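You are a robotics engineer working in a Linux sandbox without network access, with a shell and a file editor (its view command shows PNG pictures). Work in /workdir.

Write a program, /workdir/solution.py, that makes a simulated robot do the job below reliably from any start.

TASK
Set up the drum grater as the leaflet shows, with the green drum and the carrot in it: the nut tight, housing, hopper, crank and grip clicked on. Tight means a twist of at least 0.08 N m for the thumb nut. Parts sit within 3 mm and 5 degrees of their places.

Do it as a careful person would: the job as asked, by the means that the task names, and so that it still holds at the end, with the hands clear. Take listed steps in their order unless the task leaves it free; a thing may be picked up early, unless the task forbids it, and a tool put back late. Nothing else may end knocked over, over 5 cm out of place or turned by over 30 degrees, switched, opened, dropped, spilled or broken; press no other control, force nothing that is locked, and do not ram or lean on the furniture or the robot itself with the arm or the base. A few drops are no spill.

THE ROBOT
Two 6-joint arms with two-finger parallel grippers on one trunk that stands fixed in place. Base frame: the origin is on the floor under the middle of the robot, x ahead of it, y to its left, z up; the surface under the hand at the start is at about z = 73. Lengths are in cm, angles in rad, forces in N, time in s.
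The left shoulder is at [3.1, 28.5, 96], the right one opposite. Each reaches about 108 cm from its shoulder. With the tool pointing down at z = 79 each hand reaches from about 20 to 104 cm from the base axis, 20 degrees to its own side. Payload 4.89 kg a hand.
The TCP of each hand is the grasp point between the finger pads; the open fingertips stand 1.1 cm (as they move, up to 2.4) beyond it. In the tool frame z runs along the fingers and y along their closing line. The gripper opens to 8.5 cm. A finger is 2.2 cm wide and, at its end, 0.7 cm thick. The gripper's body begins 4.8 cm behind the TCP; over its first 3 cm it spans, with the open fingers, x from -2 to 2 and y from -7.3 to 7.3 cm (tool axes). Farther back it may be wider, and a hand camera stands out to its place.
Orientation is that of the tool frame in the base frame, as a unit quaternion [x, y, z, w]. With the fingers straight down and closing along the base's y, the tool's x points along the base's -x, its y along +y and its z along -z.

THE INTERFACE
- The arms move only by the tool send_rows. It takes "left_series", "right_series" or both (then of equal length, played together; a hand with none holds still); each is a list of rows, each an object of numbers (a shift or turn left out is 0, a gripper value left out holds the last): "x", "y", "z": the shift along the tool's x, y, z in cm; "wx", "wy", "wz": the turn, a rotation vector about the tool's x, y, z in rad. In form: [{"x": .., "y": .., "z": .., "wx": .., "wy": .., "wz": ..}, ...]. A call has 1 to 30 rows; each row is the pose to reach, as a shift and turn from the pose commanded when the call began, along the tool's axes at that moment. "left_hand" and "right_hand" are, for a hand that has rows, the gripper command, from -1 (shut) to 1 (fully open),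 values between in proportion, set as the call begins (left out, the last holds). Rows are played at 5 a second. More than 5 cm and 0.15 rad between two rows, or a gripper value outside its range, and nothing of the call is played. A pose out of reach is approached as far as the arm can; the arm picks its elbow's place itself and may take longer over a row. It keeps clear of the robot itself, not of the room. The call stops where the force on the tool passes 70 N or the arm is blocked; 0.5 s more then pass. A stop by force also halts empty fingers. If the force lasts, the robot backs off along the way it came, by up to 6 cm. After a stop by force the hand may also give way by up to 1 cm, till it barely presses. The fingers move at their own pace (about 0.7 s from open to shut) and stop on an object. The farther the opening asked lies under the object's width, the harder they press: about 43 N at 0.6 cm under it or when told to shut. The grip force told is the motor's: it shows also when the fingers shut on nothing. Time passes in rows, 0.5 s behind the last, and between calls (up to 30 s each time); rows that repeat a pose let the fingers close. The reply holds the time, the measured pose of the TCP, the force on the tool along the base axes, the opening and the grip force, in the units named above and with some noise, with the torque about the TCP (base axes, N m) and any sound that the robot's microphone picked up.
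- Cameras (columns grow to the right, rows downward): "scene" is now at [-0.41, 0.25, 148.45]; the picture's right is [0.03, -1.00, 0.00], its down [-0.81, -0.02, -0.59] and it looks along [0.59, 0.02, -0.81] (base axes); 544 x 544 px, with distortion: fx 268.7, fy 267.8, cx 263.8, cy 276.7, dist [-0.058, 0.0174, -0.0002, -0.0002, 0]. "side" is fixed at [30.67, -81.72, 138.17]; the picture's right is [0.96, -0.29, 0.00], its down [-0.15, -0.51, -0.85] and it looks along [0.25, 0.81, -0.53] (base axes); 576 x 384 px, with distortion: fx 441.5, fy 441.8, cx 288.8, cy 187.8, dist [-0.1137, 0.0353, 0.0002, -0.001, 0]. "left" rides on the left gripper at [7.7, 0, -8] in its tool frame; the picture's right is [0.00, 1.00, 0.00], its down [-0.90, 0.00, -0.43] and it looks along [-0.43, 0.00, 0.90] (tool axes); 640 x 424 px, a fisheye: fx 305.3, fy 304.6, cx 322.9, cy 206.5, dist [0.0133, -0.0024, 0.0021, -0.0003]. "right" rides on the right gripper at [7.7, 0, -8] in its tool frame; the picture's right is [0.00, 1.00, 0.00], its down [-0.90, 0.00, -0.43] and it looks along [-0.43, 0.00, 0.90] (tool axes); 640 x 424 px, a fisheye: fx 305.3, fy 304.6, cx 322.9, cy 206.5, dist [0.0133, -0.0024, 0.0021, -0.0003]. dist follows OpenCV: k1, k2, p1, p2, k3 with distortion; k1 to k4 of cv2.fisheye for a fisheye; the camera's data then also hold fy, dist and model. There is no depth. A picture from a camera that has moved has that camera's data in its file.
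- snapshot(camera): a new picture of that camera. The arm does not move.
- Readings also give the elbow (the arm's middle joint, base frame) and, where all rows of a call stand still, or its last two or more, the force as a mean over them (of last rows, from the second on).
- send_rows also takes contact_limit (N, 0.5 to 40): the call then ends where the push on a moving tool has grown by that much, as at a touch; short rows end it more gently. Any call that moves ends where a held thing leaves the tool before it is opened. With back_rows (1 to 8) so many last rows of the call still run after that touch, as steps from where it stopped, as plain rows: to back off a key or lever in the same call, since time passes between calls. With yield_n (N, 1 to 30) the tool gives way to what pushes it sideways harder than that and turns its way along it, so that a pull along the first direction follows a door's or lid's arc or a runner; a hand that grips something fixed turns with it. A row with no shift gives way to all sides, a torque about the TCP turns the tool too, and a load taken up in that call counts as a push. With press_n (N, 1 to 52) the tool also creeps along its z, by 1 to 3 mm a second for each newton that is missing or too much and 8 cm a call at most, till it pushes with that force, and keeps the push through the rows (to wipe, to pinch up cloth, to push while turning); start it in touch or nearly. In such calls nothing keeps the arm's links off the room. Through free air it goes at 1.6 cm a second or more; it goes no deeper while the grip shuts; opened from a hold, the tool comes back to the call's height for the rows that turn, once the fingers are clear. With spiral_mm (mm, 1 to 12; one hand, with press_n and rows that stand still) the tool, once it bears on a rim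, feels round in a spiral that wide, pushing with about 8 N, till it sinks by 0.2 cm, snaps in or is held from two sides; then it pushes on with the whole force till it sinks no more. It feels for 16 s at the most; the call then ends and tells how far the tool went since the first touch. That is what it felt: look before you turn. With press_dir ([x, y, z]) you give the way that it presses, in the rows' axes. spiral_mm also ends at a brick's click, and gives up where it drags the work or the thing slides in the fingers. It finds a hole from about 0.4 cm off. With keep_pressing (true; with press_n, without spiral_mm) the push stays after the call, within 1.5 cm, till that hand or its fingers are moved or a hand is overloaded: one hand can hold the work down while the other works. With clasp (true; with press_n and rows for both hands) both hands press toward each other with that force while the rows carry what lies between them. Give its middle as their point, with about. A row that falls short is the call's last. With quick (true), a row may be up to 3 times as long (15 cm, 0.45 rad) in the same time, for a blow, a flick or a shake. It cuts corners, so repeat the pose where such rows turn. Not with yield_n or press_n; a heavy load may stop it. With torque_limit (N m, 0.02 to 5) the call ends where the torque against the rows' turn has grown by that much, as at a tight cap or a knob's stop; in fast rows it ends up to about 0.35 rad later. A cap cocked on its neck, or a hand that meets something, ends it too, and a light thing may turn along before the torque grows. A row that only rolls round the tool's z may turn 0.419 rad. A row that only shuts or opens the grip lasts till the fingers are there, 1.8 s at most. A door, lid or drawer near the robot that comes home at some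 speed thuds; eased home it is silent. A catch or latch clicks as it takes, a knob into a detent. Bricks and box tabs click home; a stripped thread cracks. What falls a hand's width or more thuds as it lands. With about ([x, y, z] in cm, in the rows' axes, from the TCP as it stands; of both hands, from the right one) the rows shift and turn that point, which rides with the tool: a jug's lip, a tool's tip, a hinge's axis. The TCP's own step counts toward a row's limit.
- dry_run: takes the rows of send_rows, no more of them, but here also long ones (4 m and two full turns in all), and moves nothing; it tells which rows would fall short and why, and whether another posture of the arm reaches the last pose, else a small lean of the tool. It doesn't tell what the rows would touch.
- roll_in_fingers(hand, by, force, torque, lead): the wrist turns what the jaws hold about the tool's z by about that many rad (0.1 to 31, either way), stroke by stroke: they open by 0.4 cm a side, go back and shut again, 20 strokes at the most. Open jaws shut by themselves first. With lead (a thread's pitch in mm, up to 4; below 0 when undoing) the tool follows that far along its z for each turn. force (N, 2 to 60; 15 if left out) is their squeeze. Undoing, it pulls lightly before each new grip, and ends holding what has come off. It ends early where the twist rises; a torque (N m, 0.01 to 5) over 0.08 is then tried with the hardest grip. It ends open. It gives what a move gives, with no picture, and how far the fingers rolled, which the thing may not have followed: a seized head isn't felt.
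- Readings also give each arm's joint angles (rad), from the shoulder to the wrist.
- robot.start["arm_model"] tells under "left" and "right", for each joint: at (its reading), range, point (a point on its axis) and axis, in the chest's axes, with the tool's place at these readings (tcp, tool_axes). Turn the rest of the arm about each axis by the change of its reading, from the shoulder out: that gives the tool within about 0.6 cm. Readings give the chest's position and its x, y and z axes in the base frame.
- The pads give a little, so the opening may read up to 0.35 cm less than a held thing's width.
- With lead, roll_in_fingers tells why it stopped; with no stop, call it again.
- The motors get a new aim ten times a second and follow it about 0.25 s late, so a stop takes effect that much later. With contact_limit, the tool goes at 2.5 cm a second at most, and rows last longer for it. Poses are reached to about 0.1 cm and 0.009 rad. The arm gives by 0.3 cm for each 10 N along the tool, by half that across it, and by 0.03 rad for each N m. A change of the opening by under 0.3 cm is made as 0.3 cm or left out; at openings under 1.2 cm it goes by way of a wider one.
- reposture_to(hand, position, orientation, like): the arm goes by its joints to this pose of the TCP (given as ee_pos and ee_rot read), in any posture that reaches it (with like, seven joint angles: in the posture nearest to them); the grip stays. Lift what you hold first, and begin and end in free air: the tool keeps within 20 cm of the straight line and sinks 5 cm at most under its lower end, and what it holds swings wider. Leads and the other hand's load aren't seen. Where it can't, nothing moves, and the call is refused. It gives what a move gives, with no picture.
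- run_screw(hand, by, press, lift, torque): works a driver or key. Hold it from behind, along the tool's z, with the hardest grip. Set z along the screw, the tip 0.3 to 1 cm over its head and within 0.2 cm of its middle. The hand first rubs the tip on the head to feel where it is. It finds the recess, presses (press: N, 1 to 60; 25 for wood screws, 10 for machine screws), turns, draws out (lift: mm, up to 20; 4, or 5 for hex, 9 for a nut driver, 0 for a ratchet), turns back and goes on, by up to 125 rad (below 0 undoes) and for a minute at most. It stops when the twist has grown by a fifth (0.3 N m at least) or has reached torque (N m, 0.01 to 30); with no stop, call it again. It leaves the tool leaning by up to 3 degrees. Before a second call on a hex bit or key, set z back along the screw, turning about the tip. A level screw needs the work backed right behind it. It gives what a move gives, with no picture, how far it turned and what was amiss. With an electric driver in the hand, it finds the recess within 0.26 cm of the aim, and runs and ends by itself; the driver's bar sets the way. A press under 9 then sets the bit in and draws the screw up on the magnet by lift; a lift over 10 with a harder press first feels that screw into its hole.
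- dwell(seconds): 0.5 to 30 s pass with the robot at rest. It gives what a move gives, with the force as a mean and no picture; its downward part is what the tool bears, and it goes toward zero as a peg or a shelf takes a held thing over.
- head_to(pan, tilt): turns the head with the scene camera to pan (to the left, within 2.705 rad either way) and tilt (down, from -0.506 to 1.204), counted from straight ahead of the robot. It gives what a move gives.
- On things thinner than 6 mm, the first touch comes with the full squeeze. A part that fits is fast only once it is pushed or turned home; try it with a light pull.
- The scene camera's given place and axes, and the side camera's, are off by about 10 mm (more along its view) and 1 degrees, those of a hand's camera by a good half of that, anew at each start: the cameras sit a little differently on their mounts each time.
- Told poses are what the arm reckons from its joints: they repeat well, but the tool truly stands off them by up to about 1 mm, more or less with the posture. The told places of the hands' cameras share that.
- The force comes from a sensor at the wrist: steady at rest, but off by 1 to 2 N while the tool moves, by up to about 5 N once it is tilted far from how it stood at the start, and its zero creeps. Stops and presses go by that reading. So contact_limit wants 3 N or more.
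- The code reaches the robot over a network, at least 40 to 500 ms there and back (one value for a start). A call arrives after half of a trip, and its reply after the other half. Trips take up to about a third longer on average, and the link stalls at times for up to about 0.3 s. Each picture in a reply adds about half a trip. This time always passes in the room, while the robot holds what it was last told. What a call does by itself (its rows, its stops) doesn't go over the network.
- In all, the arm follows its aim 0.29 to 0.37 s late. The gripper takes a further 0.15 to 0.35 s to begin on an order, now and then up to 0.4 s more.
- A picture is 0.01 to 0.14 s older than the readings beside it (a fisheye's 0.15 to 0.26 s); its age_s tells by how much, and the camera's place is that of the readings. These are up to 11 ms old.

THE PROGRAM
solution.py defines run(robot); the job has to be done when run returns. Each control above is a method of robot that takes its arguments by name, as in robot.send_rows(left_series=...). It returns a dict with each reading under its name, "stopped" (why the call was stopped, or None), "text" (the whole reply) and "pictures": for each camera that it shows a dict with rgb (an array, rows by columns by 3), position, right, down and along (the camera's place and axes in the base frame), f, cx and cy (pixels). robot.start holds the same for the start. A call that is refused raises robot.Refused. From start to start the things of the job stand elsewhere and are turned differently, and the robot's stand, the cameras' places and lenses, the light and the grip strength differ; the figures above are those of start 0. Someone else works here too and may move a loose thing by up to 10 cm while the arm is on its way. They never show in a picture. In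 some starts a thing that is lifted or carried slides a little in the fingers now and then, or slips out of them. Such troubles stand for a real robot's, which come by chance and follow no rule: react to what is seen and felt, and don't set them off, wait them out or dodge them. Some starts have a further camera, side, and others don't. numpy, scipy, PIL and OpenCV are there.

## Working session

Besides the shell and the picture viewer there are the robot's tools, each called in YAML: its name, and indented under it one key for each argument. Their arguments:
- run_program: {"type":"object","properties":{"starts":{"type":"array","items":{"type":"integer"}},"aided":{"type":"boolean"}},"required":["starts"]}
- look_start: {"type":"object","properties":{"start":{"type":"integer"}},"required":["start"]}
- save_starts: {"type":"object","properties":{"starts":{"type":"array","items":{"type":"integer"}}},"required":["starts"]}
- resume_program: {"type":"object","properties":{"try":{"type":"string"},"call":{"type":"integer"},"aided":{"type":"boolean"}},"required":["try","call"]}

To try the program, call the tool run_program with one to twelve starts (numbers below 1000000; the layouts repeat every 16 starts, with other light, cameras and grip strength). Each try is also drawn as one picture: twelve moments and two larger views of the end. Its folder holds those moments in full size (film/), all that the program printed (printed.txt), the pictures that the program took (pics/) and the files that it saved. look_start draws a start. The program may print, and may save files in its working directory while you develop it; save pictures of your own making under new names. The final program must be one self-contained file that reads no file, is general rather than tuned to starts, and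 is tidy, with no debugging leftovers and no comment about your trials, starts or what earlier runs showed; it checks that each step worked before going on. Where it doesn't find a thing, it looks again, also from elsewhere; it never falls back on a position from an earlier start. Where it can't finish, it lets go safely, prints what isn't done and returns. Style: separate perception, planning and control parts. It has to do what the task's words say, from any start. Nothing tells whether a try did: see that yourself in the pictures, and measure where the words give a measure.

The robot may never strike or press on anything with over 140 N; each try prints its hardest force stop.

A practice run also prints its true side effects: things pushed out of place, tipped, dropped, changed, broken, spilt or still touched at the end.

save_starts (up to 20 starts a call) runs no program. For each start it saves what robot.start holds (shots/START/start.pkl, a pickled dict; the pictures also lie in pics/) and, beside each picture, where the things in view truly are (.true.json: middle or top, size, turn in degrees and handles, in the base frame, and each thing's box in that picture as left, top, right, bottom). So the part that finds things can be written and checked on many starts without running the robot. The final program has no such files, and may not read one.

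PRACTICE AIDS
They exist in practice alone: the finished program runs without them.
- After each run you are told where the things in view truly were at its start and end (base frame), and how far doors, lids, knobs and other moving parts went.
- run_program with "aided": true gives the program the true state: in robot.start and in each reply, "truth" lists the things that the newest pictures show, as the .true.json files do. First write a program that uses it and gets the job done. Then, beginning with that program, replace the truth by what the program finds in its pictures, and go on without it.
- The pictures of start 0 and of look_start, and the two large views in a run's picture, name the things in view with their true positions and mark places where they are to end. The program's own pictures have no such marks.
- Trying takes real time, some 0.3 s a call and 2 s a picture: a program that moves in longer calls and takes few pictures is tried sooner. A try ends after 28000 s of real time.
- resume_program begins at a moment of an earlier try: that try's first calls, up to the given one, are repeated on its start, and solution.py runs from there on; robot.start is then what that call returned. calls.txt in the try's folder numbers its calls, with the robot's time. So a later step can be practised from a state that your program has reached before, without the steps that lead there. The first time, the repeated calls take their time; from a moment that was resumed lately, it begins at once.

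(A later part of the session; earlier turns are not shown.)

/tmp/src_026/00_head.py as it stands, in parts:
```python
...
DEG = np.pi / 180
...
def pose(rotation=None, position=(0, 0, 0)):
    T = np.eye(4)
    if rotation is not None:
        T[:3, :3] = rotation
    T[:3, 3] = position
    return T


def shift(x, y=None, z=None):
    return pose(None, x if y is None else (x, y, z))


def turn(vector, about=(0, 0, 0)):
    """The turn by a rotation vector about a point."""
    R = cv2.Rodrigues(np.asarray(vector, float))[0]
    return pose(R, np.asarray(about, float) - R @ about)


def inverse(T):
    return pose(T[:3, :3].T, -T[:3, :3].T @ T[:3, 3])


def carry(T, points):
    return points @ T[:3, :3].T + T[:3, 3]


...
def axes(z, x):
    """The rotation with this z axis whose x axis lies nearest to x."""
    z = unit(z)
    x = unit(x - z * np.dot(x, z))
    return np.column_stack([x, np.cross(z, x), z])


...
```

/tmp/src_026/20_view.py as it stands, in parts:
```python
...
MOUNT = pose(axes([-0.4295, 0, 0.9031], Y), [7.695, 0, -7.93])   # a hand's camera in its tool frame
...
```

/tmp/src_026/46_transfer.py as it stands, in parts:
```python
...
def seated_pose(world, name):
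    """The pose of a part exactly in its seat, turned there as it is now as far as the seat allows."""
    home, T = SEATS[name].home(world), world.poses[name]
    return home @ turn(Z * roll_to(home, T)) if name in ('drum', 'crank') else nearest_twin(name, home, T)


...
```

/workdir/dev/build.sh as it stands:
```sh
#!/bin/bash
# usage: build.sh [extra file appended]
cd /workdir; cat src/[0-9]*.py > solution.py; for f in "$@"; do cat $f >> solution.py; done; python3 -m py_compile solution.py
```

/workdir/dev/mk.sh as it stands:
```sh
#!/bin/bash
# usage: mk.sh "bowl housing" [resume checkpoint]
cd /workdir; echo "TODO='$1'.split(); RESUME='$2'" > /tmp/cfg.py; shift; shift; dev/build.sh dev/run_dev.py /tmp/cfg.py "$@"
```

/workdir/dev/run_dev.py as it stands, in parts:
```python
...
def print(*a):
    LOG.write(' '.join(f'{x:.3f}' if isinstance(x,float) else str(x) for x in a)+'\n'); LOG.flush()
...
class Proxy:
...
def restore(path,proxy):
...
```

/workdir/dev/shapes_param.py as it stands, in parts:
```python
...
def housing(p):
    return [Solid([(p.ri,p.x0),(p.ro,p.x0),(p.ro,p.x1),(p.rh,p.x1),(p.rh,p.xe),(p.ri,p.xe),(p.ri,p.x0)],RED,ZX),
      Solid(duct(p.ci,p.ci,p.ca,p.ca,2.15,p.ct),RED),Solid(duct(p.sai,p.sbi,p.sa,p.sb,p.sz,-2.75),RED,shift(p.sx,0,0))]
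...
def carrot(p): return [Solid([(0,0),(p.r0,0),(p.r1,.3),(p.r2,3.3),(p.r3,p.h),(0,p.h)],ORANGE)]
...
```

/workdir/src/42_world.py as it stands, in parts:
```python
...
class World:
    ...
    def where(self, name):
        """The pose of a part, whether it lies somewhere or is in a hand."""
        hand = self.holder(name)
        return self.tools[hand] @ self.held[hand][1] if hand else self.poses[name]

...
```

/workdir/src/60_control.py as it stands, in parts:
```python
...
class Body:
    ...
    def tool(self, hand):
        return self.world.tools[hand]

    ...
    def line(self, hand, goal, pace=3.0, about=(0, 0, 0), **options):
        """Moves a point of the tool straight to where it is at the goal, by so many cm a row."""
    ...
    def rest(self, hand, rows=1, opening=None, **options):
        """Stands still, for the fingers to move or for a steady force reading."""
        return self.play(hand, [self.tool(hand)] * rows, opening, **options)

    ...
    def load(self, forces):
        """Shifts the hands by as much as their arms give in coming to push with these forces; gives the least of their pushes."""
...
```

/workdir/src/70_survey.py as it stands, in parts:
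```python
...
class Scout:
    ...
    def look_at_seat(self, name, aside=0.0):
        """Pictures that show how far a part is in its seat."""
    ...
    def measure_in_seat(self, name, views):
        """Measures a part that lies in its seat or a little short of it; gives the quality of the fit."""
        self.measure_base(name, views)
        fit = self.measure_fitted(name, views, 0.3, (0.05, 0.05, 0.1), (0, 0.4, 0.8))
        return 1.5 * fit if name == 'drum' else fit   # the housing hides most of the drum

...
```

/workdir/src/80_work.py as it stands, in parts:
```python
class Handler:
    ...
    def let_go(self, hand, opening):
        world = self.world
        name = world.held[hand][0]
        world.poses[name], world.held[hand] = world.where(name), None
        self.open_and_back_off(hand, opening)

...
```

```bash
cd /workdir; cat dev/part.sh; for r in 028_start42 025_start30; do awk '/^== carrot/,/^== pusher/' runs/$r/log.txt | cut -c1-200; done; tail -3 runs/028_start42/calls.txt | cut -c1-300
```

```text
#!/bin/bash
# part.sh RUN FROM TO : log between two call numbers
awk -v a=$2 -v b=$3 '/^  #[0-9]/{n=substr($1,2)+0} n>=a&&n<=b' /workdir/runs/$1/log.txt | grep -v "fitted housing\|stand stand\| pic [lr]" | grep -v "^  #[0-9]* t[0-9]*  [lr][0-9]*  F .* P  *$" | sed 's/stopped in row//; s/ hand)/)/; s/press_dir=\[[^]]*\]//; s/contact_limit/cl/; s/  */ /g; s/ LP \[[^]]*\]//' | cut -c1-${4:-170}
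== carrot after call 420 real 1771 cpu 73
  #421 t944  r16  F [0.6 0.5 0.4] M [-0.06  0.13  0.02] gap 7.410 P    
  #422 pic right
  #423 t948  r14  F [ 0.7 -0.   0.5] M [ 0.05  0.13 -0.  ] gap 7.410 P    
  #424 pic right
 examine carrot im100 q 0.80 moved [-0.01  0.02  0.04] [-0.1  0.5 -0. ] at [-17.92 -20.58   0.05]
  #425 t951  r2 right_hand=0.19 F [ 0.7  0.2 -0.3] M [-0.01  0.14 -0.02] gap 5.120 P [-17.97 -20.67   9.68]   
  #426 pic right
 confirm carrot im102 q 0.77 moved [-0.   -0.01  0.01] [-0. -0.  0.] at [-17.92 -20.59   0.06]
  #427 t953  r2  F [0.3 0.1 0.7] M [0.04 0.09 0.02] gap 5.120 P    
  #428 t956  r10 contact_limit=8 F [1.6 0.2 0.8] M [0.03 0.27 0.02] gap 5.080 P [-17.93 -20.62   4.7 ]   
  #429 t958  r2 right_hand=-1.0 F [ 1.5 -0.1  0.6] M [0.05 0.27 0.02] gap 2.880 P [-17.93 -20.62   4.71]   
  #430 t960  r9 contact_limit=7 F [ 1.   0.3 -1. ] M [-0.01  0.19 -0.  ] gap 2.880 P [-17.91 -20.6    8.74]   
  #431 pic right
 held carrot im103 q 0.74 moved [-0.01  0.01 -0.  ] [-0.   0.1 -0. ] at [-17.9  -20.6    4.09]
 picked carrot right tilt 0 w 2.860 open 5.060
  #432 t965  r12  F [ 0.8  0.2 -0. ] M [-0.02  0.18 -0.03] gap 2.880 P    
  #433 pic right
 held carrot im104 q 0.79 moved [-0.02  0.01  0.01] [-0. -0. -0.] at [-0.41 -0.   27.95]
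 stand stand im105 q 0.82 moved [-0.   -0.    0.01] [-0.  -0.   0.1] at [0.07 0.04 0.1 ]
 fitted housing im105 q 0.65 moved [-0.    0.01  0.  ] [-0.1  0.   0. ] at [-0.43  0.03 12.31]
  #434 t967  r3  F [ 1.3 -0.2  1.1] M [ 0.05  0.23 -0.  ] gap 2.880 P    
  #435 pic right
 held carrot im106 q 0.74 moved [-0.   -0.01 -0.  ] [-0.1  0.1 -0. ] at [-0.51  0.   25.04]
 stand stand im107 q 0.82 moved [ 0.   -0.01  0.02] [-0. -0.  0.] at [0.08 0.03 0.12]
 fitted housing im107 q 0.64 moved [ 0.   -0.01  0.  ] [-0. -0. -0.] at [-0.43  0.01 12.33]
  #436 t969  r3  F [0.3 0.7 1. ] M [-0.06  0.1  -0.  ] gap 2.840 P    
  #437 t971  r3  F [0.4 0.8 1.2] M [-0.07  0.12 -0.  ] gap 2.840 P    
  #438 t972  r3 contact_limit=5 F [ 0.6 -0.2  1. ] M [0.06 0.15 0.01] gap 2.840 P [-0.41  0.03 27.44]   
  #439 t978  r22 contact_limit=5 F [1.3 0.6 0.5] M [-0.08  0.2  -0.01] gap 2.840 P [-0.41  0.05 25.  ]   
 advanced carrot short 0.032
 slid in carrot True short 0.032
  #440 t979  r2 right_hand=0.05 F [ 2.5 -0.7  0.5] M [-0.11  0.18  0.01] gap 4.560 P [-0.39  0.03 24.98]   
  #441 t981  r5  F [ 0.9 -0.1 -0. ] M [ 0.08  0.16 -0.03] gap 4.520 P    
  #442 t984  r7  F [ 1.2 -0.   0.9] M [ 0.06  0.23 -0.02] gap 4.520 P    
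  #443 pic right
  #444 t988  r13  F [ 1.3  0.3 -0.2] M [-0.01  0.25 -0.02] gap 4.520 P    
  #445 pic right
 stand stand im108 q 0.84 moved [-0.01 -0.02  0.03] [-0.   0.   0.1] at [0.06 0.02 0.16]
 fitted housing im108 q 0.74 moved [-0.  0.  0.] [ 0.  0. -0.] at [-0.44  0.   12.36]
 seated carrot im109 q 0.57 moved [ 0.22  0.23 -0.21] [-1.1  0.  -0. ] at [-0.21  0.2  14.72]
 SEATED carrot True [-0.25  0.31  1.08]
== pusher after call 445 real 1840 cpu 82
== carrot after call 390 real 1519 cpu 71
  #391 t914  r13  F [ 0.4 -1.  -0.3] M [0.14 0.11 0.05] gap 7.390 P    
  #392 t920  l23  F [ 1.2  0.7 -0.3] M [-0.12  0.18  0.03] gap 6.340 P    
  #393 pic left
  #394 t924  l14  F [1.1 0.3 0.2] M [-0.06  0.16  0.04] gap 6.340 P    
  #395 pic left
 examine carrot im101 q 0.59 moved [-0.    0.02 -0.05] [-0.3 -0.  -0. ] at [-5.5  15.23 -1.23]
  #396 t928  l9 left_hand=0.19 F [ 2.1  1.5 -0.1] M [-0.22  0.3   0.06] gap 5.120 P [-6.53 13.77  8.33]   
  #397 pic left
 confirm carrot im103 q 0.67 moved [ 0.01 -0.    0.  ] [0. 0. 0.] at [-5.5  15.23 -1.23]
  #398 t930  l2  F [1.7 1.3 0.5] M [-0.2   0.25  0.07] gap 5.120 P    
  #399 t932  l9 contact_limit=8 F [1.3 1.1 0.1] M [-0.17  0.18  0.06] gap 5.120 P [-5.72 14.86  3.45]   
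  #400 t934  l2 left_hand=-1.0 F [1.8 1.1 0.4] M [-0.16  0.23  0.07] gap 2.870 P [-5.72 14.86  3.49]   
  #401 t937  l9 contact_limit=7 F [ 1.6  1.4 -0.2] M [-0.21  0.23  0.04] gap 2.870 P [-5.73 14.84  7.46]   
  #402 pic left
 held carrot im104 q 0.83 moved [0.01 0.03 0.04] [ 0. -0.  0.] at [-5.45 15.2   2.78]
 picked carrot left tilt 15 w 2.860 open 5.060
  #403 t940  l11  F [ 1.2  1.7 -0.3] M [-0.25  0.17  0.03] gap 0.000 P   stopped in row 9 (left hand): the held thing left the tool {'heard': 'thud'}
carrot: stopped in row 9 (left hand): the held thing left the tool; the commanded pose is now the measured one
  #404 t942  l3  F [ 1.2  1.7 -0.6] M [-0.23  0.15  0.03] gap 0.000 P    
  #405 t944  l2 left_hand=-0.09 F [ 1.   1.9 -0.5] M [-0.25  0.13  0.02] gap 3.890 P [-1.59  2.58 30.81]   
  #406 t946  l5  F [1.7 1.5 0.2] M [-0.23  0.23  0.04] gap 3.890 P    
  #407 t949  l8  F [0.9 0.4 0.9] M [-0.09  0.13  0.04] gap 3.890 P    
  #408 pic left
  #409 t954  l18  F [1.3 1.1 1.2] M [-0.18  0.2   0.05] gap 3.890 P    
  #410 t958  r14  F [ 0.4 -0.6 -0.8] M [0.11 0.09 0.04] gap 7.390 P    
  #411 pic right
  #412 t962  r12  F [ 0.2 -0.7 -0.8] M [0.1  0.06 0.05] gap 7.390 P    
  #413 pic right
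 HUNTED carrot [-2.792  7.398 -0.011] [-0.003 -0.012  1.   ]
  #414 t974  r8  F [ 0.8 -0.  -0.2] M [0.02 0.12 0.05] gap 7.390 P    
  #415 pic right
  #416 t979  r13  F [-0.6 -1.3 -0. ] M [ 0.19 -0.05  0.03] gap 7.390 P    
  #417 pic right
 examine carrot im105 q 0.83 moved [-0.04  0.01 -0.01] [0.2 0.7 0. ] at [-2.86  7.41 -0.02]
  #418 t985  r19 right_hand=0.19 F [-0.1 -0.9 -0.6] M [0.12 0.02 0.05] gap 5.120 P [-2.    8.9   9.42]   
  #419 pic right
 confirm carrot im107 q 0.75 moved [ 0.01 -0.02  0.07] [ 0. -0. -0.] at [-2.84  7.4   0.05]
  #420 t986  r2  F [-0.2 -0.7 -0.1] M [0.09 0.01 0.05] gap 5.120 P    
  #421 t989  r10 contact_limit=8 F [-0.6 -1.5  0.2] M [ 0.2  -0.05  0.03] gap 5.120 P [-2.53  7.83  4.59]   
  #422 t991  r2 right_hand=-1.0 F [-0.2 -1.   0.8] M [ 0.13 -0.01  0.02] gap 2.870 P [-2.52  7.83  4.63]   
  #423 t994  r9 contact_limit=7 F [-0.1 -1.5 -1.3] M [ 0.17 -0.    0.02] gap 2.870 P [-1.18  9.17  8.09]   
  #424 pic right
 held carrot im108 q 0.79 moved [ 0.01  0.01 -0.02] [-0. -0. -0.] at [-1.45  8.73  3.49]
 picked carrot right tilt 15 w 2.860 open 5.060
  #425 t998  r11  F [-0.5 -1.5 -0.5] M [ 0.22 -0.06  0.02] gap 2.870 P    
  #426 pic right
 held carrot im109 q 0.81 moved [-0.   -0.02  0.02] [ 0.  0. -0.] at [-0.45 -0.1  28.  ]
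 stand stand im110 q 0.78 moved [-0.02 -0.03  0.  ] [-0. -0.  0.] at [ 0.04 -0.05  0.08]
 fitted housing im110 q 0.74 moved [0. 0. 0.] [ 0.  -0.   0.1] at [-0.44 -0.05 12.28]
  #427 t1000  r4  F [-0.4 -0.6 -0.5] M [ 0.08 -0.01  0.03] gap 2.870 P [-0.11  0.4  29.56]   
  #428 pic right
 held carrot im111 q 0.78 moved [ 0.03  0.   -0.03] [-0.1 -0.1 -0. ] at [-0.46  0.04 24.95]
 stand stand im112 q 0.77 moved [ 0.    0.01 -0.01] [ 0. -0.  0.] at [ 0.05 -0.04  0.08]
 fitted housing im112 q 0.73 moved [ 0.  0. -0.] [ 0.  -0.   0.1] at [-0.43 -0.03 12.28]
  #429 t1002  r3  F [-0.4 -0.5 -1.1] M [ 0.05 -0.02  0.04] gap 2.870 P    
  #430 t1004  r3  F [-0.9 -0.6 -0.9] M [ 0.07 -0.08  0.06] gap 2.870 P    
  #431 t1006  r3 contact_limit=5 F [-0.6 -1.7 -0.4] M [ 0.24 -0.07  0.04] gap 2.870 P [-0.1   0.29 27.38]   
  #432 t1011  r22 contact_limit=5 F [-0.1 -1.4 -0.4] M [ 0.2  -0.01  0.03] gap 2.870 P [-0.08  0.29 24.89]   
 advanced carrot short 0.003
 slid in carrot True short 0.003
  #433 t1013  r2 right_hand=-0.21 F [-0.  -1.2 -0.1] M [0.16 0.01 0.02] gap 3.370 P [-0.08  0.29 24.9 ]   
  #434 t1015  r5  F [-0.4 -0.6 -0.5] M [ 0.09 -0.02  0.04] gap 3.370 P    
  #435 t1020  r19  F [ 0.4 -1.2 -0.5] M [0.17 0.06 0.03] gap 3.370 P    
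  #436 pic right
  #437 t1024  r13  F [ 0.7 -0.1 -0.7] M [0.03 0.08 0.01] gap 3.370 P    
  #438 pic right
 stand stand im113 q 0.82 moved [0.01 0.03 0.01] [ 0.  0. -0.] at [ 0.06 -0.01  0.09]
 fitted housing im113 q 0.63 moved [-0.   -0.01  0.  ] [-0.1  0.  -0.1] at [-0.42 -0.02 12.29]
 seated carrot im114 q 0.67 moved [ 0.22  0.26 -0.21] [-0.7  0.2 -0. ] at [-0.22  0.2  14.67]
 SEATED carrot True [-0.22  0.3   0.62]
== pusher after call 438 real 1659 cpu 93
472 1048.9 s snapshot
473 1053.1 s send_rows
474 1054.5 s send_rows
```

```bash
cd /workdir; export OPENBLAS_NUM_THREADS=1; cat > dev/t20.py <<'E'
exec(open('/workdir/dev/lib.py').read())
import re
rows=[]
for f in sorted(glob.glob('runs/*/ck_pusher.pkl')):
    D=pickle.load(open(f,'rb'))['world']; P=D['poses']
    if 'carrot' not in D['fitted']: continue
    L=inverse(P['housing'])@P['carrot']
    mid=carry(L,Z*1.79)
    d=os.path.dirname(f); log=open(d+'/log.txt').read()
    seg=log[log.rfind('picked carrot'):log.rfind('SEATED carrot')]
    k=seg.rfind('slid in carrot')
    n,hand=re.findall(r'#(\d+) pic (\w+)',seg[:k])[-1]
    js=glob.glob(f'{d}/pics/{int(n):03d}_{hand}.json')
    if not js: print(d,'no json',n); continue
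    j=json.load(open(js[0]))
    cam=pose(axes(j['along'],np.array(j['right'],float)),j['position']); tool=inverse(P['housing'])@cam@inverse(MOUNT)
    op=re.findall(r'_hand=(\S+) .*?gap (\S+)',seg[k:])[0]
    c=tool[:3,1]
    rows.append((abs(c[0]),f"{d[5:]:13s} mid {mid.round(2)} closing {c.round(2)} toolz {tool[:3,2].round(2)} in tool {(mid*[1,1,0]@tool[:3,:3]).round(2)} gap {op[1]} {hand}"))
for r in sorted(rows): print(r[1])
E
python3 dev/t20.py
```

```text
runs/019_start54 no json 419
runs/020_start32 no json 397
runs/021_start24 no json 390
runs/022_start29 no json 435
runs/022_start85 no json 884
runs/023_start10 no json 397
runs/024_start27 no json 398
runs/024_start28 no json 345
runs/025_start30 no json 428
runs/025_start31 no json 418
runs/025_start35 no json 383
runs/025_start70 no json 378
runs/026_start20 no json 403
runs/026_start25 no json 367
runs/026_start33 no json 373
runs/026_start34 no json 408
runs/027_start39 no json 408
runs/028_start117 no json 602
runs/028_start41 no json 390
runs/028_start42 no json 435
runs/028_start43 no json 436
runs/029_start44 no json 411
runs/029_start45 no json 441
runs/029_start46 no json 422
runs/029_start47 no json 382
runs/029_start48 no json 426
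runs/029_start49 no json 444
027_start40   mid [-0.04 -0.24  4.18] closing [-0.43 -0.9  -0.  ] toolz [-0.1   0.05 -0.99] in tool [ 0.07  0.24 -0.01] gap 4.450 right
027_start36   mid [-0.18  0.22  4.31] closing [-0.58 -0.82  0.01] toolz [-0.1   0.06 -0.99] in tool [-0.27 -0.08  0.03] gap 4.520 right
020_start23   mid [0.11 0.24 4.19] closing [-1.    0.01 -0.  ] toolz [-0.   -0.88 -0.47] in tool [-0.12 -0.11 -0.22] gap 4.520 right
```

```bash
cd /workdir; export OPENBLAS_NUM_THREADS=1; python3 - <<'E'
s=open('dev/t20.py').read()
a=s.index("    js=glob"); b=s.index("    cam=")
s=s[:a]+"""    if not os.path.exists(d+'/raw.pkl'): print(d,'no raw'); continue
    raw=pickle.load(open(d+'/raw.pkl','rb'))['raw']; j=[r for r in raw if r[0]==int(n)][0][2]; del raw
"""+s[b:]
open('dev/t20.py','w').write(s)
E
python3 dev/t20.py; df -h /workdir | tail -1
```

```text
025_start30   mid [0.21 0.24 4.17] closing [ 0.7  -0.71 -0.  ] toolz [-0.18 -0.17 -0.97] in tool [ 0.31 -0.02 -0.08] gap 3.370 right
024_start28   mid [0.04 0.21 4.12] closing [-0.7   0.71  0.  ] toolz [ 0.01  0.01 -1.  ] in tool [-0.18  0.13  0.  ] gap 4.440 left
028_start43   mid [0.08 0.24 4.22] closing [-0.7   0.71 -0.  ] toolz [ 0.  0. -1.] in tool [-0.22  0.11  0.  ] gap 4.480 left
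021_start24   mid [0.04 0.23 4.19] closing [-0.7   0.71  0.01] toolz [-0.  0. -1.] in tool [-0.19  0.14  0.  ] gap 4.440 left
026_start33   mid [-0.02 -0.26  4.28] closing [-0.7   0.71  0.  ] toolz [-0.  0. -1.] in tool [ 0.2  -0.17 -0.  ] gap 4.450 left
029_start49   mid [ 0.11 -0.24  4.12] closing [-0.7   0.71 -0.  ] toolz [ 0. -0. -1.] in tool [ 0.09 -0.25  0.  ] gap 4.430 left
029_start44   mid [ 0.16 -0.21  4.04] closing [-0.7   0.71  0.  ] toolz [-0. -0. -1.] in tool [ 0.04 -0.26 -0.  ] gap 4.480 left
020_start32   mid [-0.04 -0.21  4.04] closing [-0.7   0.71  0.  ] toolz [ 0.  0. -1.] in tool [ 0.17 -0.12 -0.  ] gap 4.520 left
028_start41   mid [-0.13  0.27  4.04] closing [-0.7   0.71 -0.  ] toolz [ 0.18  0.18 -0.97] in tool [-0.1   0.28  0.02] gap 3.310 left
025_start35   mid [ 0.06 -0.21  4.08] closing [-0.7   0.71 -0.  ] toolz [ 0.01  0.   -1.  ] in tool [ 0.1  -0.19  0.  ] gap 4.480 left
029_start47   mid [-0.08 -0.25  4.21] closing [-0.7  -0.71  0.  ] toolz [-0.  0. -1.] in tool [0.12 0.24 0.  ] gap 4.450 right
027_start36   mid [-0.18  0.22  4.31] closing [-0.71 -0.71  0.  ] toolz [ 0.   -0.01 -1.  ] in tool [-0.28 -0.03 -0.  ] gap 4.520 right
029_start48   mid [0.03 0.18 4.13] closing [-0.71  0.71 -0.01] toolz [ 0. -0. -1.] in tool [-0.15  0.1  -0.  ] gap 4.450 left
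024_start27   mid [-0.12 -0.18  4.27] closing [-0.71  0.71 -0.01] toolz [ 0.01 -0.   -1.  ] in tool [ 0.22 -0.04 -0.  ] gap 4.440 left
025_start31   mid [-0.12 -0.26  4.28] closing [-0.71 -0.71 -0.  ] toolz [ 0.  0. -1.] in tool [ 0.1   0.27 -0.  ] gap 4.430 right
028_start42   mid [0.23 0.23 4.14] closing [-0.71 -0.71 -0.  ] toolz [ 0.  0. -1.] in tool [-0.   -0.33  0.  ] gap 4.560 right
029_start45   mid [-0.07 -0.23  4.14] closing [-0.71 -0.71 -0.  ] toolz [ 0.  0. -1.] in tool [ 0.11  0.21 -0.  ] gap 4.440 right
026_start34   mid [ 0.13 -0.22  4.1 ] closing [-0.71  0.71  0.  ] toolz [-0. -0. -1.] in tool [ 0.06 -0.25 -0.  ] gap 4.560 left
023_start10   mid [0.14 0.25 4.18] closing [-0.71 -0.71 -0.  ] toolz [ 0.01 -0.   -1.  ] in tool [-0.07 -0.27  0.  ] gap 4.430 right
026_start25   mid [-0.03 -0.24  4.14] closing [-0.71  0.71 -0.01] toolz [ 0.19  0.18 -0.96] in tool [ 0.19 -0.15 -0.05] gap 3.360 left
028_start117  mid [-0.06 -0.2   4.21] closing [-0.71  0.71 -0.01] toolz [-0.   -0.01 -1.  ] in tool [ 0.18 -0.1   0.  ] gap 4.520 left
027_start39   mid [-0.08  0.27  4.13] closing [-0.71 -0.71 -0.  ] toolz [ 0.  0. -1.] in tool [-0.25 -0.14  0.  ] gap 4.560 right
026_start20   mid [ 0.04 -0.26  4.23] closing [-0.71 -0.71 -0.  ] toolz [ 0. -0. -1.] in tool [0.21 0.15 0.  ] gap 4.430 right
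020_start23   mid [0.11 0.24 4.19] closing [-0.71 -0.7  -0.  ] toolz [-0.    0.01 -1.  ] in tool [-0.1  -0.25  0.  ] gap 4.520 right
025_start70   mid [ 0.02 -0.24  4.17] closing [-0.71 -0.7  -0.  ] toolz [-0.  0. -1.] in tool [ 0.18  0.15 -0.  ] gap 4.450 right
019_start54   mid [-0.1   0.21  4.19] closing [-0.71 -0.7   0.  ] toolz [-0.01  0.01 -1.  ] in tool [-0.22 -0.08  0.  ] gap 4.450 right
022_start29   mid [-0.01  0.28  4.11] closing [-0.71 -0.7  -0.  ] toolz [ 0. -0. -1.] in tool [-0.21 -0.19 -0.  ] gap 4.480 right
029_start46   mid [-0.14 -0.22  4.11] closing [-0.71  0.7  -0.  ] toolz [ 0.18  0.17 -0.97] in tool [ 0.24 -0.06 -0.06] gap 3.320 left
022_start85   mid [-0.12  0.24  4.15] closing [0.71 0.7  0.01] toolz [ 0.01 -0.   -1.  ] in tool [ 0.25  0.08 -0.  ] gap 4.450 left
027_start40   mid [-0.04 -0.24  4.18] closing [-1.  0. -0.] toolz [ 0.    0.01 -1.  ] in tool [ 0.24  0.04 -0.  ] gap 4.450 right
/dev/vda        252G  9.1G   73G  12% /
```

```bash
cd /workdir; awk '/^== carrot/,/^== pusher/' runs/029_start47/log.txt | tail -22| cut -c1-200; sed -n 380,392p runs/029_start47/calls.txt; head -3 runs/029_start47/calls.txt; cat /tmp/cfg.py
```

```text
  #381 t880  r4  F [0.3 0.8 0.6] M [-0.11  0.02  0.01] gap 2.850 P [-0.45 -0.03 29.58]   
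  #382 pic right
 held carrot im108 q 0.66 moved [ 0. -0. -0.] [-0.  0. -0.] at [-0.48 -0.01 24.9 ]
 stand stand im109 q 0.81 moved [0.01 0.01 0.03] [-0.   0.  -0.1] at [0.05 0.01 0.04]
 fitted housing im109 q 0.63 moved [ 0.01 -0.    0.  ] [-0. -0. -0.] at [-0.44  0.01 12.25]
  #383 t882  r3  F [0.8 0.6 0.4] M [-0.08  0.08  0.  ] gap 2.850 P    
  #384 t884  r3  F [1.  0.6 0.1] M [-0.09  0.12  0.01] gap 2.850 P    
  #385 t886  r3 contact_limit=5 F [ 1.   0.3 -0.6] M [-0.05  0.13  0.01] gap 2.850 P [-0.49 -0.01 27.44]   
  #386 t891  r22 contact_limit=5 F [0.6 0.3 0. ] M [-0.05  0.06  0.01] gap 2.850 P [-0.47  0.02 24.92]   
 advanced carrot short -0.012
 slid in carrot True short -0.012
  #387 t893  r2 right_hand=0.05 F [ 0.3  0.8 -0.4] M [-0.    0.17  0.  ] gap 4.450 P [-0.49  0.03 24.9 ]   
  #388 t895  r5  F [ 0.3  0.2 -0.3] M [-0.03 -0.   -0.02] gap 4.450 P    
  #389 t897  r7  F [ 1.1 -0.3 -0.1] M [ 0.04  0.13 -0.02] gap 4.450 P    
  #390 pic right
  #391 t902  r13  F [ 0.7 -0.3  0.1] M [0.03 0.07 0.02] gap 4.450 P    
  #392 pic right
 stand stand im110 q 0.79 moved [0.02 0.03 0.02] [ 0.   0.  -0.1] at [0.07 0.03 0.06]
 fitted housing im110 q 0.70 moved [-0.01 -0.   -0.01] [-0.   0.1  0. ] at [-0.44  0.03 12.26]
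 seated carrot im111 q 0.62 moved [-0.07 -0.23 -0.17] [ 0.2 -0.2  0. ] at [-0.51 -0.21 14.68]
 SEATED carrot True [-0.18  0.26  0.37]
== pusher after call 392 real 1732 cpu 77
380 878.0 s snapshot
381 880.1 s send_rows
382 880.5 s snapshot
383 882.4 s send_rows
384 884.0 s send_rows
385 885.5 s send_rows
386 890.9 s send_rows
387 892.9 s send_rows
388 894.8 s send_rows
389 897.3 s send_rows
390 897.6 s snapshot
391 901.5 s send_rows
392 901.9 s snapshot
1 2.6 s send_rows
2 5.3 s send_rows
3 8.4 s send_rows
TODO=''.split(); RESUME=''
```

```bash
cd /workdir; cat > dev/exp_drop.py <<'E'

import fcntl,json
def pop_exp():
    with open('/tmp/exp_queue','r+') as f:
        fcntl.flock(f,fcntl.LOCK_EX); L=f.read().strip().split('\n'); f.seek(0); f.truncate(); f.write('\n'.join(L[1:])+'\n')
    return json.loads(L[0])
def run(robot):
    global T0
    proxy=Proxy(robot); T0=time.time(); e=pop_exp()
    job=restore('/workdir/runs/029_start47/ck_pusher.pkl',proxy); w,body,scout=job.world,job.body,job.scout; hand='right'
    w.fitted.remove('carrot'); del w.poses['carrot']; H=w.poses['housing']
    tool=body.tool(hand); C=H@shift(0,0,8.0); C[:3,3]=tool[:3,3]+tool[:3,2]*((C[:3,3]-tool[:3,3])@tool[:3,2])
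    w.held[hand]=('carrot',inverse(tool)@C); scout.gripped[hand]=w.held[hand][1]; scout.usual_fit[hand]=0.65
    local=inverse(H)@tool
    def at(dx=0,dy=0,dz=0,roll=0,tx=0,ty=0,**k):
        return H@shift(dx,dy,dz)@turn(np.array([tx,ty,0])*DEG,(0,0,9.8))@turn(Z*roll*DEG)@local
    if e.get('roll'):
        body.line(hand,at(dz=1.5),1.0); body.line(hand,at(**{**e,'dz':1.5}),2.0)
    stop=body.line(hand,at(**e),0.3,contact_limit=5); body.rest(hand,2)
    got=inverse(H)@w.where('carrot')
    job.handler.let_go(hand,e.get('open',4.46))
    w.poses['carrot']=seated_pose(w,'carrot'); views=scout.look_at_seat('carrot'); fit=scout.measure_in_seat('carrot',views)
    L=inverse(w.poses['housing'])@w.poses['carrot']
    s=f"{e} stop {bool(stop)} released {carry(got,Z*1.79).round(2)} -> mid {carry(L,Z*1.79).round(2)} top {carry(L,Z*3.58).round(2)} q {fit:.2f}"
    _print(s); open('/tmp/exp_results.txt','a').write(s+'\n')
E
python3 - <<'E'
import json,random
random.seed(1)
def jit(**k):
    e=dict(dx=random.gauss(0,.02),dy=random.gauss(0,.02),tx=random.gauss(0,.2),ty=random.gauss(0,.2))
    for a,b in k.items(): e[a]=e.get(a,0)+b
    return {a:round(b,2) for a,b in e.items()}
L=[{}]+[jit() for _ in range(7)]
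open('/tmp/exp_queue','w').write('\n'.join(map(json.dumps,L))+'\n')
E
rm -f /tmp/exp_results.txt; dev/mk.sh "" "" dev/exp_drop.py
```

```text
(no output)
```

resume_program:
  try: "029_start47"
  call: 386

```text
start 47: the program ran to its end; ended at 905 s after 8 calls; force stops 0; side effects: none; picture: runs/031_start47/film.png
truly, at the start (base frame, cm): catch bowl middle [49.7, 11.6, 76.2], turned 88.0 degrees; green grating drum middle [54.9, 29.6, 78.2], turned 113.0 degrees; white bush middle [68.2, -16.1, 75.0], turned -150.0 degrees; carrot piece middle [42.5, 2.5, 76.0], turned 120.0 degrees; wooden pusher middle [72.8, 31.2, 78.4], turned 16.0 degrees; grater housing middle [68.2, -33.2, 77.0], turned 87.0 degrees; grater crank middle [56.9, -28.1, 76.4], turned -90.0 degrees; thumb nut middle [64.0, -25.7, 75.1], turned 53.0 degrees; black crank grip middle [49.8, -6.2, 75.3], turned 80.0 degrees; grater hopper middle [77.7, -7.6, 75.4], turned -110.0 degrees; stock pot lid middle [90.4, -50.0, 94.4], turned -78.0 degrees; yellow grating drum middle [45.4, 29.6, 78.2], turned 168.0 degrees; stock pot middle [90.4, -50.0, 82.6], turned -78.0 degrees; grater stand middle [61.4, 2.5, 78.6], turned -90.0 degrees; grater leaflet middle [93.5, 21.0, 86.3], turned -92.0 degrees; grey parts board middle [56.9, 3.0, 74.9], turned -90.0 degrees
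truly, at the end (base frame, cm): catch bowl middle [61.3, 5.4, 77.8], turned 85.0 degrees; green grating drum middle [61.4, -2.7, 86.3], turned -179.0 degrees; white bush middle [61.4, -6.1, 86.3], turned -176.0 degrees; carrot piece middle [61.2, -1.5, 90.7], turned 73.0 degrees; wooden pusher middle [72.8, 31.2, 78.4], turned 16.0 degrees; grater housing middle [61.4, -1.8, 87.9], turned -90.0 degrees; grater crank middle [61.4, -8.3, 83.2], turned -1.0 degrees; thumb nut middle [61.4, -9.1, 86.3], turned 0.0 degrees; black crank grip middle [61.5, -9.5, 79.9], turned -1.0 degrees; grater hopper middle [61.4, -1.5, 95.3], turned -90.0 degrees; grater stand middle [61.4, 2.4, 78.6], turned -90.0 degrees; grey parts board middle [56.9, 3.0, 74.9], turned -90.0 degrees; yellow grating drum middle [45.4, 29.6, 78.2], turned 172.0 degrees; grater leaflet middle [93.5, 21.0, 86.3], turned -92.0 degrees
{} stop False released [-0.04 -0.04  9.8 ] -> mid [-0.09 -0.24  4.2 ] top [-0.09 -0.25  5.99] q 0.63
```

resume_program:
  try: "029_start47"
  call: 386

```text
start 47: the program ran to its end; ended at 905 s after 8 calls; force stops 0; side effects: none; picture: runs/032_start47/film.png
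truly, at the start (base frame, cm): catch bowl middle [49.7, 11.6, 76.2], turned 88.0 degrees; green grating drum middle [54.9, 29.6, 78.2], turned 113.0 degrees; white bush middle [68.2, -16.1, 75.0], turned -150.0 degrees; carrot piece middle [42.5, 2.5, 76.0], turned 120.0 degrees; wooden pusher middle [72.8, 31.2, 78.4], turned 16.0 degrees; grater housing middle [68.2, -33.2, 77.0], turned 87.0 degrees; grater crank middle [56.9, -28.1, 76.4], turned -90.0 degrees; thumb nut middle [64.0, -25.7, 75.1], turned 53.0 degrees; black crank grip middle [49.8, -6.2, 75.3], turned 80.0 degrees; grater hopper middle [77.7, -7.6, 75.4], turned -110.0 degrees; stock pot lid middle [90.4, -50.0, 94.4], turned -78.0 degrees; yellow grating drum middle [45.4, 29.6, 78.2], turned 168.0 degrees; stock pot middle [90.4, -50.0, 82.6], turned -78.0 degrees; grater stand middle [61.4, 2.5, 78.6], turned -90.0 degrees; grater leaflet middle [93.5, 21.0, 86.3], turned -92.0 degrees; grey parts board middle [56.9, 3.0, 74.9], turned -90.0 degrees
truly, at the end (base frame, cm): catch bowl middle [61.3, 5.4, 77.8], turned 85.0 degrees; green grating drum middle [61.4, -2.7, 86.3], turned -179.0 degrees; white bush middle [61.4, -6.1, 86.3], turned -176.0 degrees; carrot piece middle [61.2, -1.4, 90.7], turned 74.0 degrees; wooden pusher middle [72.8, 31.2, 78.4], turned 16.0 degrees; grater housing middle [61.4, -1.8, 87.9], turned -90.0 degrees; grater crank middle [61.4, -8.3, 83.2], turned -1.0 degrees; thumb nut middle [61.4, -9.1, 86.3], turned 0.0 degrees; black crank grip middle [61.5, -9.5, 79.9], turned -1.0 degrees; grater hopper middle [61.4, -1.5, 95.3], turned -90.0 degrees; grater stand middle [61.4, 2.4, 78.6], turned -90.0 degrees; grey parts board middle [56.9, 3.0,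 74.9], turned -90.0 degrees; yellow grating drum middle [45.4, 29.6, 78.2], turned 172.0 degrees; grater leaflet middle [93.5, 21.0, 86.3], turned -92.0 degrees
{'dx': 0.03, 'dy': 0.03, 'tx': 0.01, 'ty': -0.15} stop False released [-0.04 -0.04  9.8 ] -> mid [-0.03 -0.25  4.34] top [-0.04 -0.27  6.13] q 0.59
```

resume_program:
  try: "029_start47"
  call: 386

```text
start 47: the program ran to its end; ended at 905 s after 8 calls; force stops 0; side effects: none; picture: runs/033_start47/film.png
truly, at the start (base frame, cm): catch bowl middle [49.7, 11.6, 76.2], turned 88.0 degrees; green grating drum middle [54.9, 29.6, 78.2], turned 113.0 degrees; white bush middle [68.2, -16.1, 75.0], turned -150.0 degrees; carrot piece middle [42.5, 2.5, 76.0], turned 120.0 degrees; wooden pusher middle [72.8, 31.2, 78.4], turned 16.0 degrees; grater housing middle [68.2, -33.2, 77.0], turned 87.0 degrees; grater crank middle [56.9, -28.1, 76.4], turned -90.0 degrees; thumb nut middle [64.0, -25.7, 75.1], turned 53.0 degrees; black crank grip middle [49.8, -6.2, 75.3], turned 80.0 degrees; grater hopper middle [77.7, -7.6, 75.4], turned -110.0 degrees; stock pot lid middle [90.4, -50.0, 94.4], turned -78.0 degrees; yellow grating drum middle [45.4, 29.6, 78.2], turned 168.0 degrees; stock pot middle [90.4, -50.0, 82.6], turned -78.0 degrees; grater stand middle [61.4, 2.5, 78.6], turned -90.0 degrees; grater leaflet middle [93.5, 21.0, 86.3], turned -92.0 degrees; grey parts board middle [56.9, 3.0, 74.9], turned -90.0 degrees
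truly, at the end (base frame, cm): catch bowl middle [61.3, 5.4, 77.8], turned 85.0 degrees; green grating drum middle [61.4, -2.7, 86.3], turned -179.0 degrees; white bush middle [61.4, -6.1, 86.3], turned -176.0 degrees; carrot piece middle [61.6, -1.6, 90.7], turned 72.0 degrees; wooden pusher middle [72.8, 31.2, 78.4], turned 16.0 degrees; grater housing middle [61.4, -1.8, 87.9], turned -90.0 degrees; grater crank middle [61.4, -8.3, 83.2], turned -1.0 degrees; thumb nut middle [61.4, -9.1, 86.3], turned 0.0 degrees; black crank grip middle [61.5, -9.5, 79.9], turned -1.0 degrees; grater hopper middle [61.4, -1.5, 95.3], turned -90.0 degrees; grater stand middle [61.4, 2.4, 78.6], turned -90.0 degrees; grey parts board middle [56.9, 3.0, 74.9], turned -90.0 degrees; yellow grating drum middle [45.4, 29.6, 78.2], turned 172.0 degrees; grater leaflet middle [93.5, 21.0, 86.3], turned -92.0 degrees
{'dx': -0.02, 'dy': 0.0, 'tx': -0.2, 'ty': -0.29} stop False released [-0.01 -0.03  9.79] -> mid [0.03 0.24 4.11] top [0.02 0.28 5.9 ] q 0.62
```

resume_program:
  try: "029_start47"
  call: 386

```text
start 47: the program ran to its end; ended at 905 s after 8 calls; force stops 0; side effects: none; picture: runs/034_start47/film.png
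truly, at the start (base frame, cm): catch bowl middle [49.7, 11.6, 76.2], turned 88.0 degrees; green grating drum middle [54.9, 29.6, 78.2], turned 113.0 degrees; white bush middle [68.2, -16.1, 75.0], turned -150.0 degrees; carrot piece middle [42.5, 2.5, 76.0], turned 120.0 degrees; wooden pusher middle [72.8, 31.2, 78.4], turned 16.0 degrees; grater housing middle [68.2, -33.2, 77.0], turned 87.0 degrees; grater crank middle [56.9, -28.1, 76.4], turned -90.0 degrees; thumb nut middle [64.0, -25.7, 75.1], turned 53.0 degrees; black crank grip middle [49.8, -6.2, 75.3], turned 80.0 degrees; grater hopper middle [77.7, -7.6, 75.4], turned -110.0 degrees; stock pot lid middle [90.4, -50.0, 94.4], turned -78.0 degrees; yellow grating drum middle [45.4, 29.6, 78.2], turned 168.0 degrees; stock pot middle [90.4, -50.0, 82.6], turned -78.0 degrees; grater stand middle [61.4, 2.5, 78.6], turned -90.0 degrees; grater leaflet middle [93.5, 21.0, 86.3], turned -92.0 degrees; grey parts board middle [56.9, 3.0, 74.9], turned -90.0 degrees
truly, at the end (base frame, cm): catch bowl middle [61.3, 5.4, 77.8], turned 85.0 degrees; green grating drum middle [61.4, -2.7, 86.3], turned -179.0 degrees; white bush middle [61.4, -6.1, 86.3], turned -176.0 degrees; carrot piece middle [61.6, -1.6, 90.7], turned 76.0 degrees; wooden pusher middle [72.8, 31.2, 78.4], turned 16.0 degrees; grater housing middle [61.4, -1.8, 87.9], turned -90.0 degrees; grater crank middle [61.4, -8.3, 83.2], turned -1.0 degrees; thumb nut middle [61.4, -9.1, 86.3], turned 0.0 degrees; black crank grip middle [61.5, -9.5, 79.9], turned -1.0 degrees; grater hopper middle [61.4, -1.5, 95.3], turned -90.0 degrees; grater stand middle [61.4, 2.4, 78.6], turned -90.0 degrees; grey parts board middle [56.9, 3.0,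 74.9], turned -90.0 degrees; yellow grating drum middle [45.4, 29.6, 78.2], turned 172.0 degrees; grater leaflet middle [93.5, 21.0, 86.3], turned -92.0 degrees
{'dx': 0.0, 'dy': 0.0, 'tx': 0.11, 'ty': -0.18} stop False released [-0.02 -0.02  9.79] -> mid [0.03 0.26 4.14] top [0.02 0.28 5.93] q 0.58
```

resume_program:
  try: "029_start47"
  call: 386

```text
start 47: the program ran to its end; ended at 905 s after 8 calls; force stops 0; side effects: none; picture: runs/035_start47/film.png
truly, at the start (base frame, cm): catch bowl middle [49.7, 11.6, 76.2], turned 88.0 degrees; green grating drum middle [54.9, 29.6, 78.2], turned 113.0 degrees; white bush middle [68.2, -16.1, 75.0], turned -150.0 degrees; carrot piece middle [42.5, 2.5, 76.0], turned 120.0 degrees; wooden pusher middle [72.8, 31.2, 78.4], turned 16.0 degrees; grater housing middle [68.2, -33.2, 77.0], turned 87.0 degrees; grater crank middle [56.9, -28.1, 76.4], turned -90.0 degrees; thumb nut middle [64.0, -25.7, 75.1], turned 53.0 degrees; black crank grip middle [49.8, -6.2, 75.3], turned 80.0 degrees; grater hopper middle [77.7, -7.6, 75.4], turned -110.0 degrees; stock pot lid middle [90.4, -50.0, 94.4], turned -78.0 degrees; yellow grating drum middle [45.4, 29.6, 78.2], turned 168.0 degrees; stock pot middle [90.4, -50.0, 82.6], turned -78.0 degrees; grater stand middle [61.4, 2.5, 78.6], turned -90.0 degrees; grater leaflet middle [93.5, 21.0, 86.3], turned -92.0 degrees; grey parts board middle [56.9, 3.0, 74.9], turned -90.0 degrees
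truly, at the end (base frame, cm): catch bowl middle [61.3, 5.4, 77.8], turned 85.0 degrees; green grating drum middle [61.4, -2.7, 86.3], turned -179.0 degrees; white bush middle [61.4, -6.1, 86.3], turned -176.0 degrees; carrot piece middle [61.2, -1.5, 90.7], turned 73.0 degrees; wooden pusher middle [72.8, 31.2, 78.4], turned 16.0 degrees; grater housing middle [61.4, -1.8, 87.9], turned -90.0 degrees; grater crank middle [61.4, -8.3, 83.2], turned -1.0 degrees; thumb nut middle [61.4, -9.1, 86.3], turned 0.0 degrees; black crank grip middle [61.5, -9.5, 79.9], turned -1.0 degrees; grater hopper middle [61.4, -1.5, 95.3], turned -90.0 degrees; grater stand middle [61.4, 2.4, 78.6], turned -90.0 degrees; grey parts board middle [56.9, 3.0, 74.9], turned -90.0 degrees; yellow grating drum middle [45.4, 29.6, 78.2], turned 172.0 degrees; grater leaflet middle [93.5, 21.0, 86.3], turned -92.0 degrees
{'dx': 0.0, 'dy': -0.0, 'tx': -0.3, 'ty': 0.11} stop False released [-0.04 -0.04  9.8 ] -> mid [-0.09 -0.26  4.19] top [-0.09 -0.25  5.98] q 0.60
```

```bash
cd /workdir; cat /tmp/exp_results.txt
```

```text
{} stop False released [-0.04 -0.04  9.8 ] -> mid [-0.09 -0.24  4.2 ] top [-0.09 -0.25  5.99] q 0.63
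{'dx': 0.03, 'dy': 0.03, 'tx': 0.01, 'ty': -0.15} stop False released [-0.04 -0.04  9.8 ] -> mid [-0.03 -0.25  4.34] top [-0.04 -0.27  6.13] q 0.59
{'dx': -0.02, 'dy': 0.0, 'tx': -0.2, 'ty': -0.29} stop False released [-0.01 -0.03  9.79] -> mid [0.03 0.24 4.11] top [0.02 0.28 5.9 ] q 0.62
{'dx': 0.0, 'dy': 0.0, 'tx': 0.11, 'ty': -0.18} stop False released [-0.02 -0.02  9.79] -> mid [0.03 0.26 4.14] top [0.02 0.28 5.93] q 0.58
{'dx': 0.0, 'dy': -0.0, 'tx': -0.3, 'ty': 0.11} stop False released [-0.04 -0.04  9.8 ] -> mid [-0.09 -0.26  4.19] top [-0.09 -0.25  5.98] q 0.60
```

```bash
cd /workdir; export OPENBLAS_NUM_THREADS=1; cat > dev/t21.py <<'E'
exec(open('/workdir/dev/lib.py').read())
import re
rows=[]
V=lambda s:np.array(s.split(),float)
for f in sorted(glob.glob('runs/0[12]*/ck_pusher.pkl')):
    D=pickle.load(open(f,'rb'))['world']; P=D['poses']
    if 'carrot' not in D['fitted']: continue
    L=inverse(P['housing'])@P['carrot']; top=carry(L,Z*3.58)
    d=os.path.dirname(f); log=open(d+'/log.txt').read()
    seg=log[log.rfind('picked carrot'):log.rfind('SEATED carrot')]
    k=seg.rfind('slid in carrot')
    n,hand=re.findall(r'#(\d+) pic (\w+)',seg[:k])[-1]
    raw=pickle.load(open(d+'/raw.pkl','rb'))['raw']; j=[r for r in raw if r[0]==int(n)][0][2]; del raw
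    tool=inverse(D['board'])@pose(axes(j['along'],np.array(j['right'],float)),j['position'])@inverse(MOUNT)
    c=V(re.findall(r'held carrot.* at \[(.*?)\]',seg[:k])[-1]); h=V(re.findall(r'fitted housing.* at \[(.*?)\]',seg[:k])[-1])
    h2=V(re.findall(r'fitted housing.* at \[(.*?)\]',seg)[-1])
    p=V(re.findall(r' P \[(.*?)\]',seg[:k])[-1]); p2=V(re.findall(r' P \[(.*?)\]',seg[k:])[0])
    rel=c+p-tool[:3,3]-h
    print(f'{d[5:]:13s} believed {rel[:2].round(2)} z {rel[2]:.2f} housing re-measured {(h2-h)[:2].round(2)} moved at release {(p2-p)[:2].round(2)} top {top[:2].round(2)}')
    rows.append([rel[0],(h2-h)[0],(p2-p)[0],top[0],rel[1],top[1]])
R=np.array(rows); print(R.std(0)); print(np.corrcoef(R.T).round(2))
E
python3 dev/t21.py
```

```text
019_start54   believed [-0.03 -0.06] z 8.03 housing re-measured [-0.03 -0.01] moved at release [0.01 0.02] top [-0.12  0.29]
020_start23   believed [0.07 0.04] z 7.97 housing re-measured [-0.03 -0.01] moved at release [-0.03  0.04] top [0.11 0.29]
020_start32   believed [0.05 0.07] z 7.95 housing re-measured [ 0.04 -0.02] moved at release [-0.07  0.  ] top [-0.03 -0.24]
021_start24   believed [-0.06  0.03] z 7.99 housing re-measured [0.01 0.03] moved at release [0.01 0.02] top [0.04 0.27]
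022_start29   believed [0.1  0.05] z 8.03 housing re-measured [-0.01 -0.02] moved at release [-0.01 -0.04] top [-0.01  0.3 ]
022_start85   believed [ 0.03 -0.01] z 7.97 housing re-measured [ 0.04 -0.05] moved at release [ 0.01 -0.03] top [-0.14  0.27]
023_start10   believed [0.1  0.01] z 8.04 housing re-measured [-0.02  0.01] moved at release [-0.03  0.  ] top [0.13 0.26]
024_start27   believed [0.05 0.  ] z 8.00 housing re-measured [0.03 0.  ] moved at release [-0.01  0.  ] top [-0.12 -0.26]
024_start28   believed [0.07 0.04] z 7.98 housing re-measured [0.01 0.04] moved at release [-0.01 -0.03] top [0.04 0.28]
025_start30   believed [0.01 0.02] z 8.03 housing re-measured [0.01 0.01] moved at release [0. 0.] top [0.22 0.26]
025_start31   believed [0.08 0.07] z 8.00 housing re-measured [ 0.   -0.01] moved at release [0.03 0.  ] top [-0.13 -0.29]
025_start35   believed [0.01 0.02] z 7.94 housing re-measured [-0.01  0.04] moved at release [-0.01 -0.03] top [ 0.07 -0.23]
025_start70   believed [-0.05  0.1 ] z 7.97 housing re-measured [-0.01  0.02] moved at release [ 0.03 -0.03] top [ 0.03 -0.24]
026_start20   believed [-0.02  0.08] z 8.03 housing re-measured [ 0.01 -0.05] moved at release [-0.03  0.02] top [ 0.04 -0.26]
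026_start25   believed [0.08 0.02] z 7.85 housing re-measured [-0.04  0.06] moved at release [0. 0.] top [-0.04 -0.26]
026_start33   believed [-0.1   0.06] z 7.95 housing re-measured [-0.01  0.04] moved at release [0.03 0.02] top [-0.02 -0.27]
026_start34   believed [-0.06  0.07] z 7.94 housing re-measured [-0.02  0.02] moved at release [0.01 0.01] top [ 0.15 -0.24]
027_start36   believed [-0.08 -0.05] z 8.13 housing re-measured [-0.01  0.  ] moved at release [ 0.   -0.01] top [-0.19  0.24]
027_start39   believed [0.06 0.01] z 7.96 housing re-measured [ 0.01 -0.03] moved at release [ 0.01 -0.05] top [-0.09  0.3 ]
027_start40   believed [0.03 0.03] z 8.02 housing re-measured [-0.04  0.01] moved at release [0. 0.] top [-0.04 -0.26]
028_start117  believed [ 0.05 -0.02] z 8.07 housing re-measured [0.06 0.05] moved at release [-0.02 -0.06] top [-0.07 -0.25]
028_start41   believed [-0.18 -0.2 ] z 8.48 housing re-measured [0.   0.02] moved at release [0. 0.] top [-0.14  0.3 ]
028_start42   believed [ 0.06 -0.03] z 8.03 housing re-measured [-0.01 -0.01] moved at release [ 0.02 -0.02] top [0.23 0.27]
028_start43   believed [-0.06 -0.01] z 7.91 housing re-measured [0.08 0.  ] moved at release [-0.01 -0.02] top [0.06 0.25]
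029_start44   believed [-0.04  0.03] z 7.96 housing re-measured [0.06 0.07] moved at release [ 0.   -0.01] top [ 0.17 -0.24]
029_start45   believed [-0.07  0.  ] z 8.04 housing re-measured [-0.03 -0.02] moved at release [ 0.   -0.01] top [-0.08 -0.24]
029_start46   believed [ 0.03 -0.03] z 7.96 housing re-measured [-0.01  0.05] moved at release [-0.01  0.  ] top [-0.14 -0.25]
029_start47   believed [-0.1  0. ] z 8.01 housing re-measured [0.   0.02] moved at release [-0.02  0.01] top [-0.1  -0.26]
029_start48   believed [0.02 0.03] z 8.03 housing re-measured [0.01 0.07] moved at release [ 0.01 -0.05] top [0.03 0.29]
029_start49   believed [0.03 0.05] z 7.91 housing re-measured [0.03 0.07] moved at release [0. 0.] top [ 0.12 -0.25]
[0.069 0.03  0.02  0.113 0.055 0.264]
[[ 1.   -0.05 -0.24  0.15  0.39  0.06]
 [-0.05  1.   -0.22  0.07  0.    0.  ]
 [-0.24 -0.22  1.   -0.03 -0.03  0.06]
 [ 0.15  0.07 -0.03  1.    0.37  0.11]
 [ 0.39  0.   -0.03  0.37  1.   -0.4 ]
 [ 0.06  0.    0.06  0.11 -0.4   1.  ]]
```

```bash
cd /workdir; python3 - <<'E'
import json
L=[dict(roll=45,open=3.3,dz=0.2,dx=0.03,dy=0.03),dict(roll=45,open=3.3,dz=0.2,dx=0.03,dy=0.1,ty=0.6),dict(dx=0.18,dy=0.03,open=3.3),dict(dx=0.03,dy=0.22,open=3.3),dict(dx=0.03,dy=-0.16,open=3.3,ty=0.5),dict(dx=0.03,dy=0.03,ty=1.5,open=3.3)]
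open('/tmp/exp_queue','w').write('\n'.join(map(json.dumps,L))+'\n')
E
sed -i 's/    _print(s); open/    open/' dev/exp_drop.py; dev/mk.sh "" "" dev/exp_drop.py
```

```text
(no output)
```

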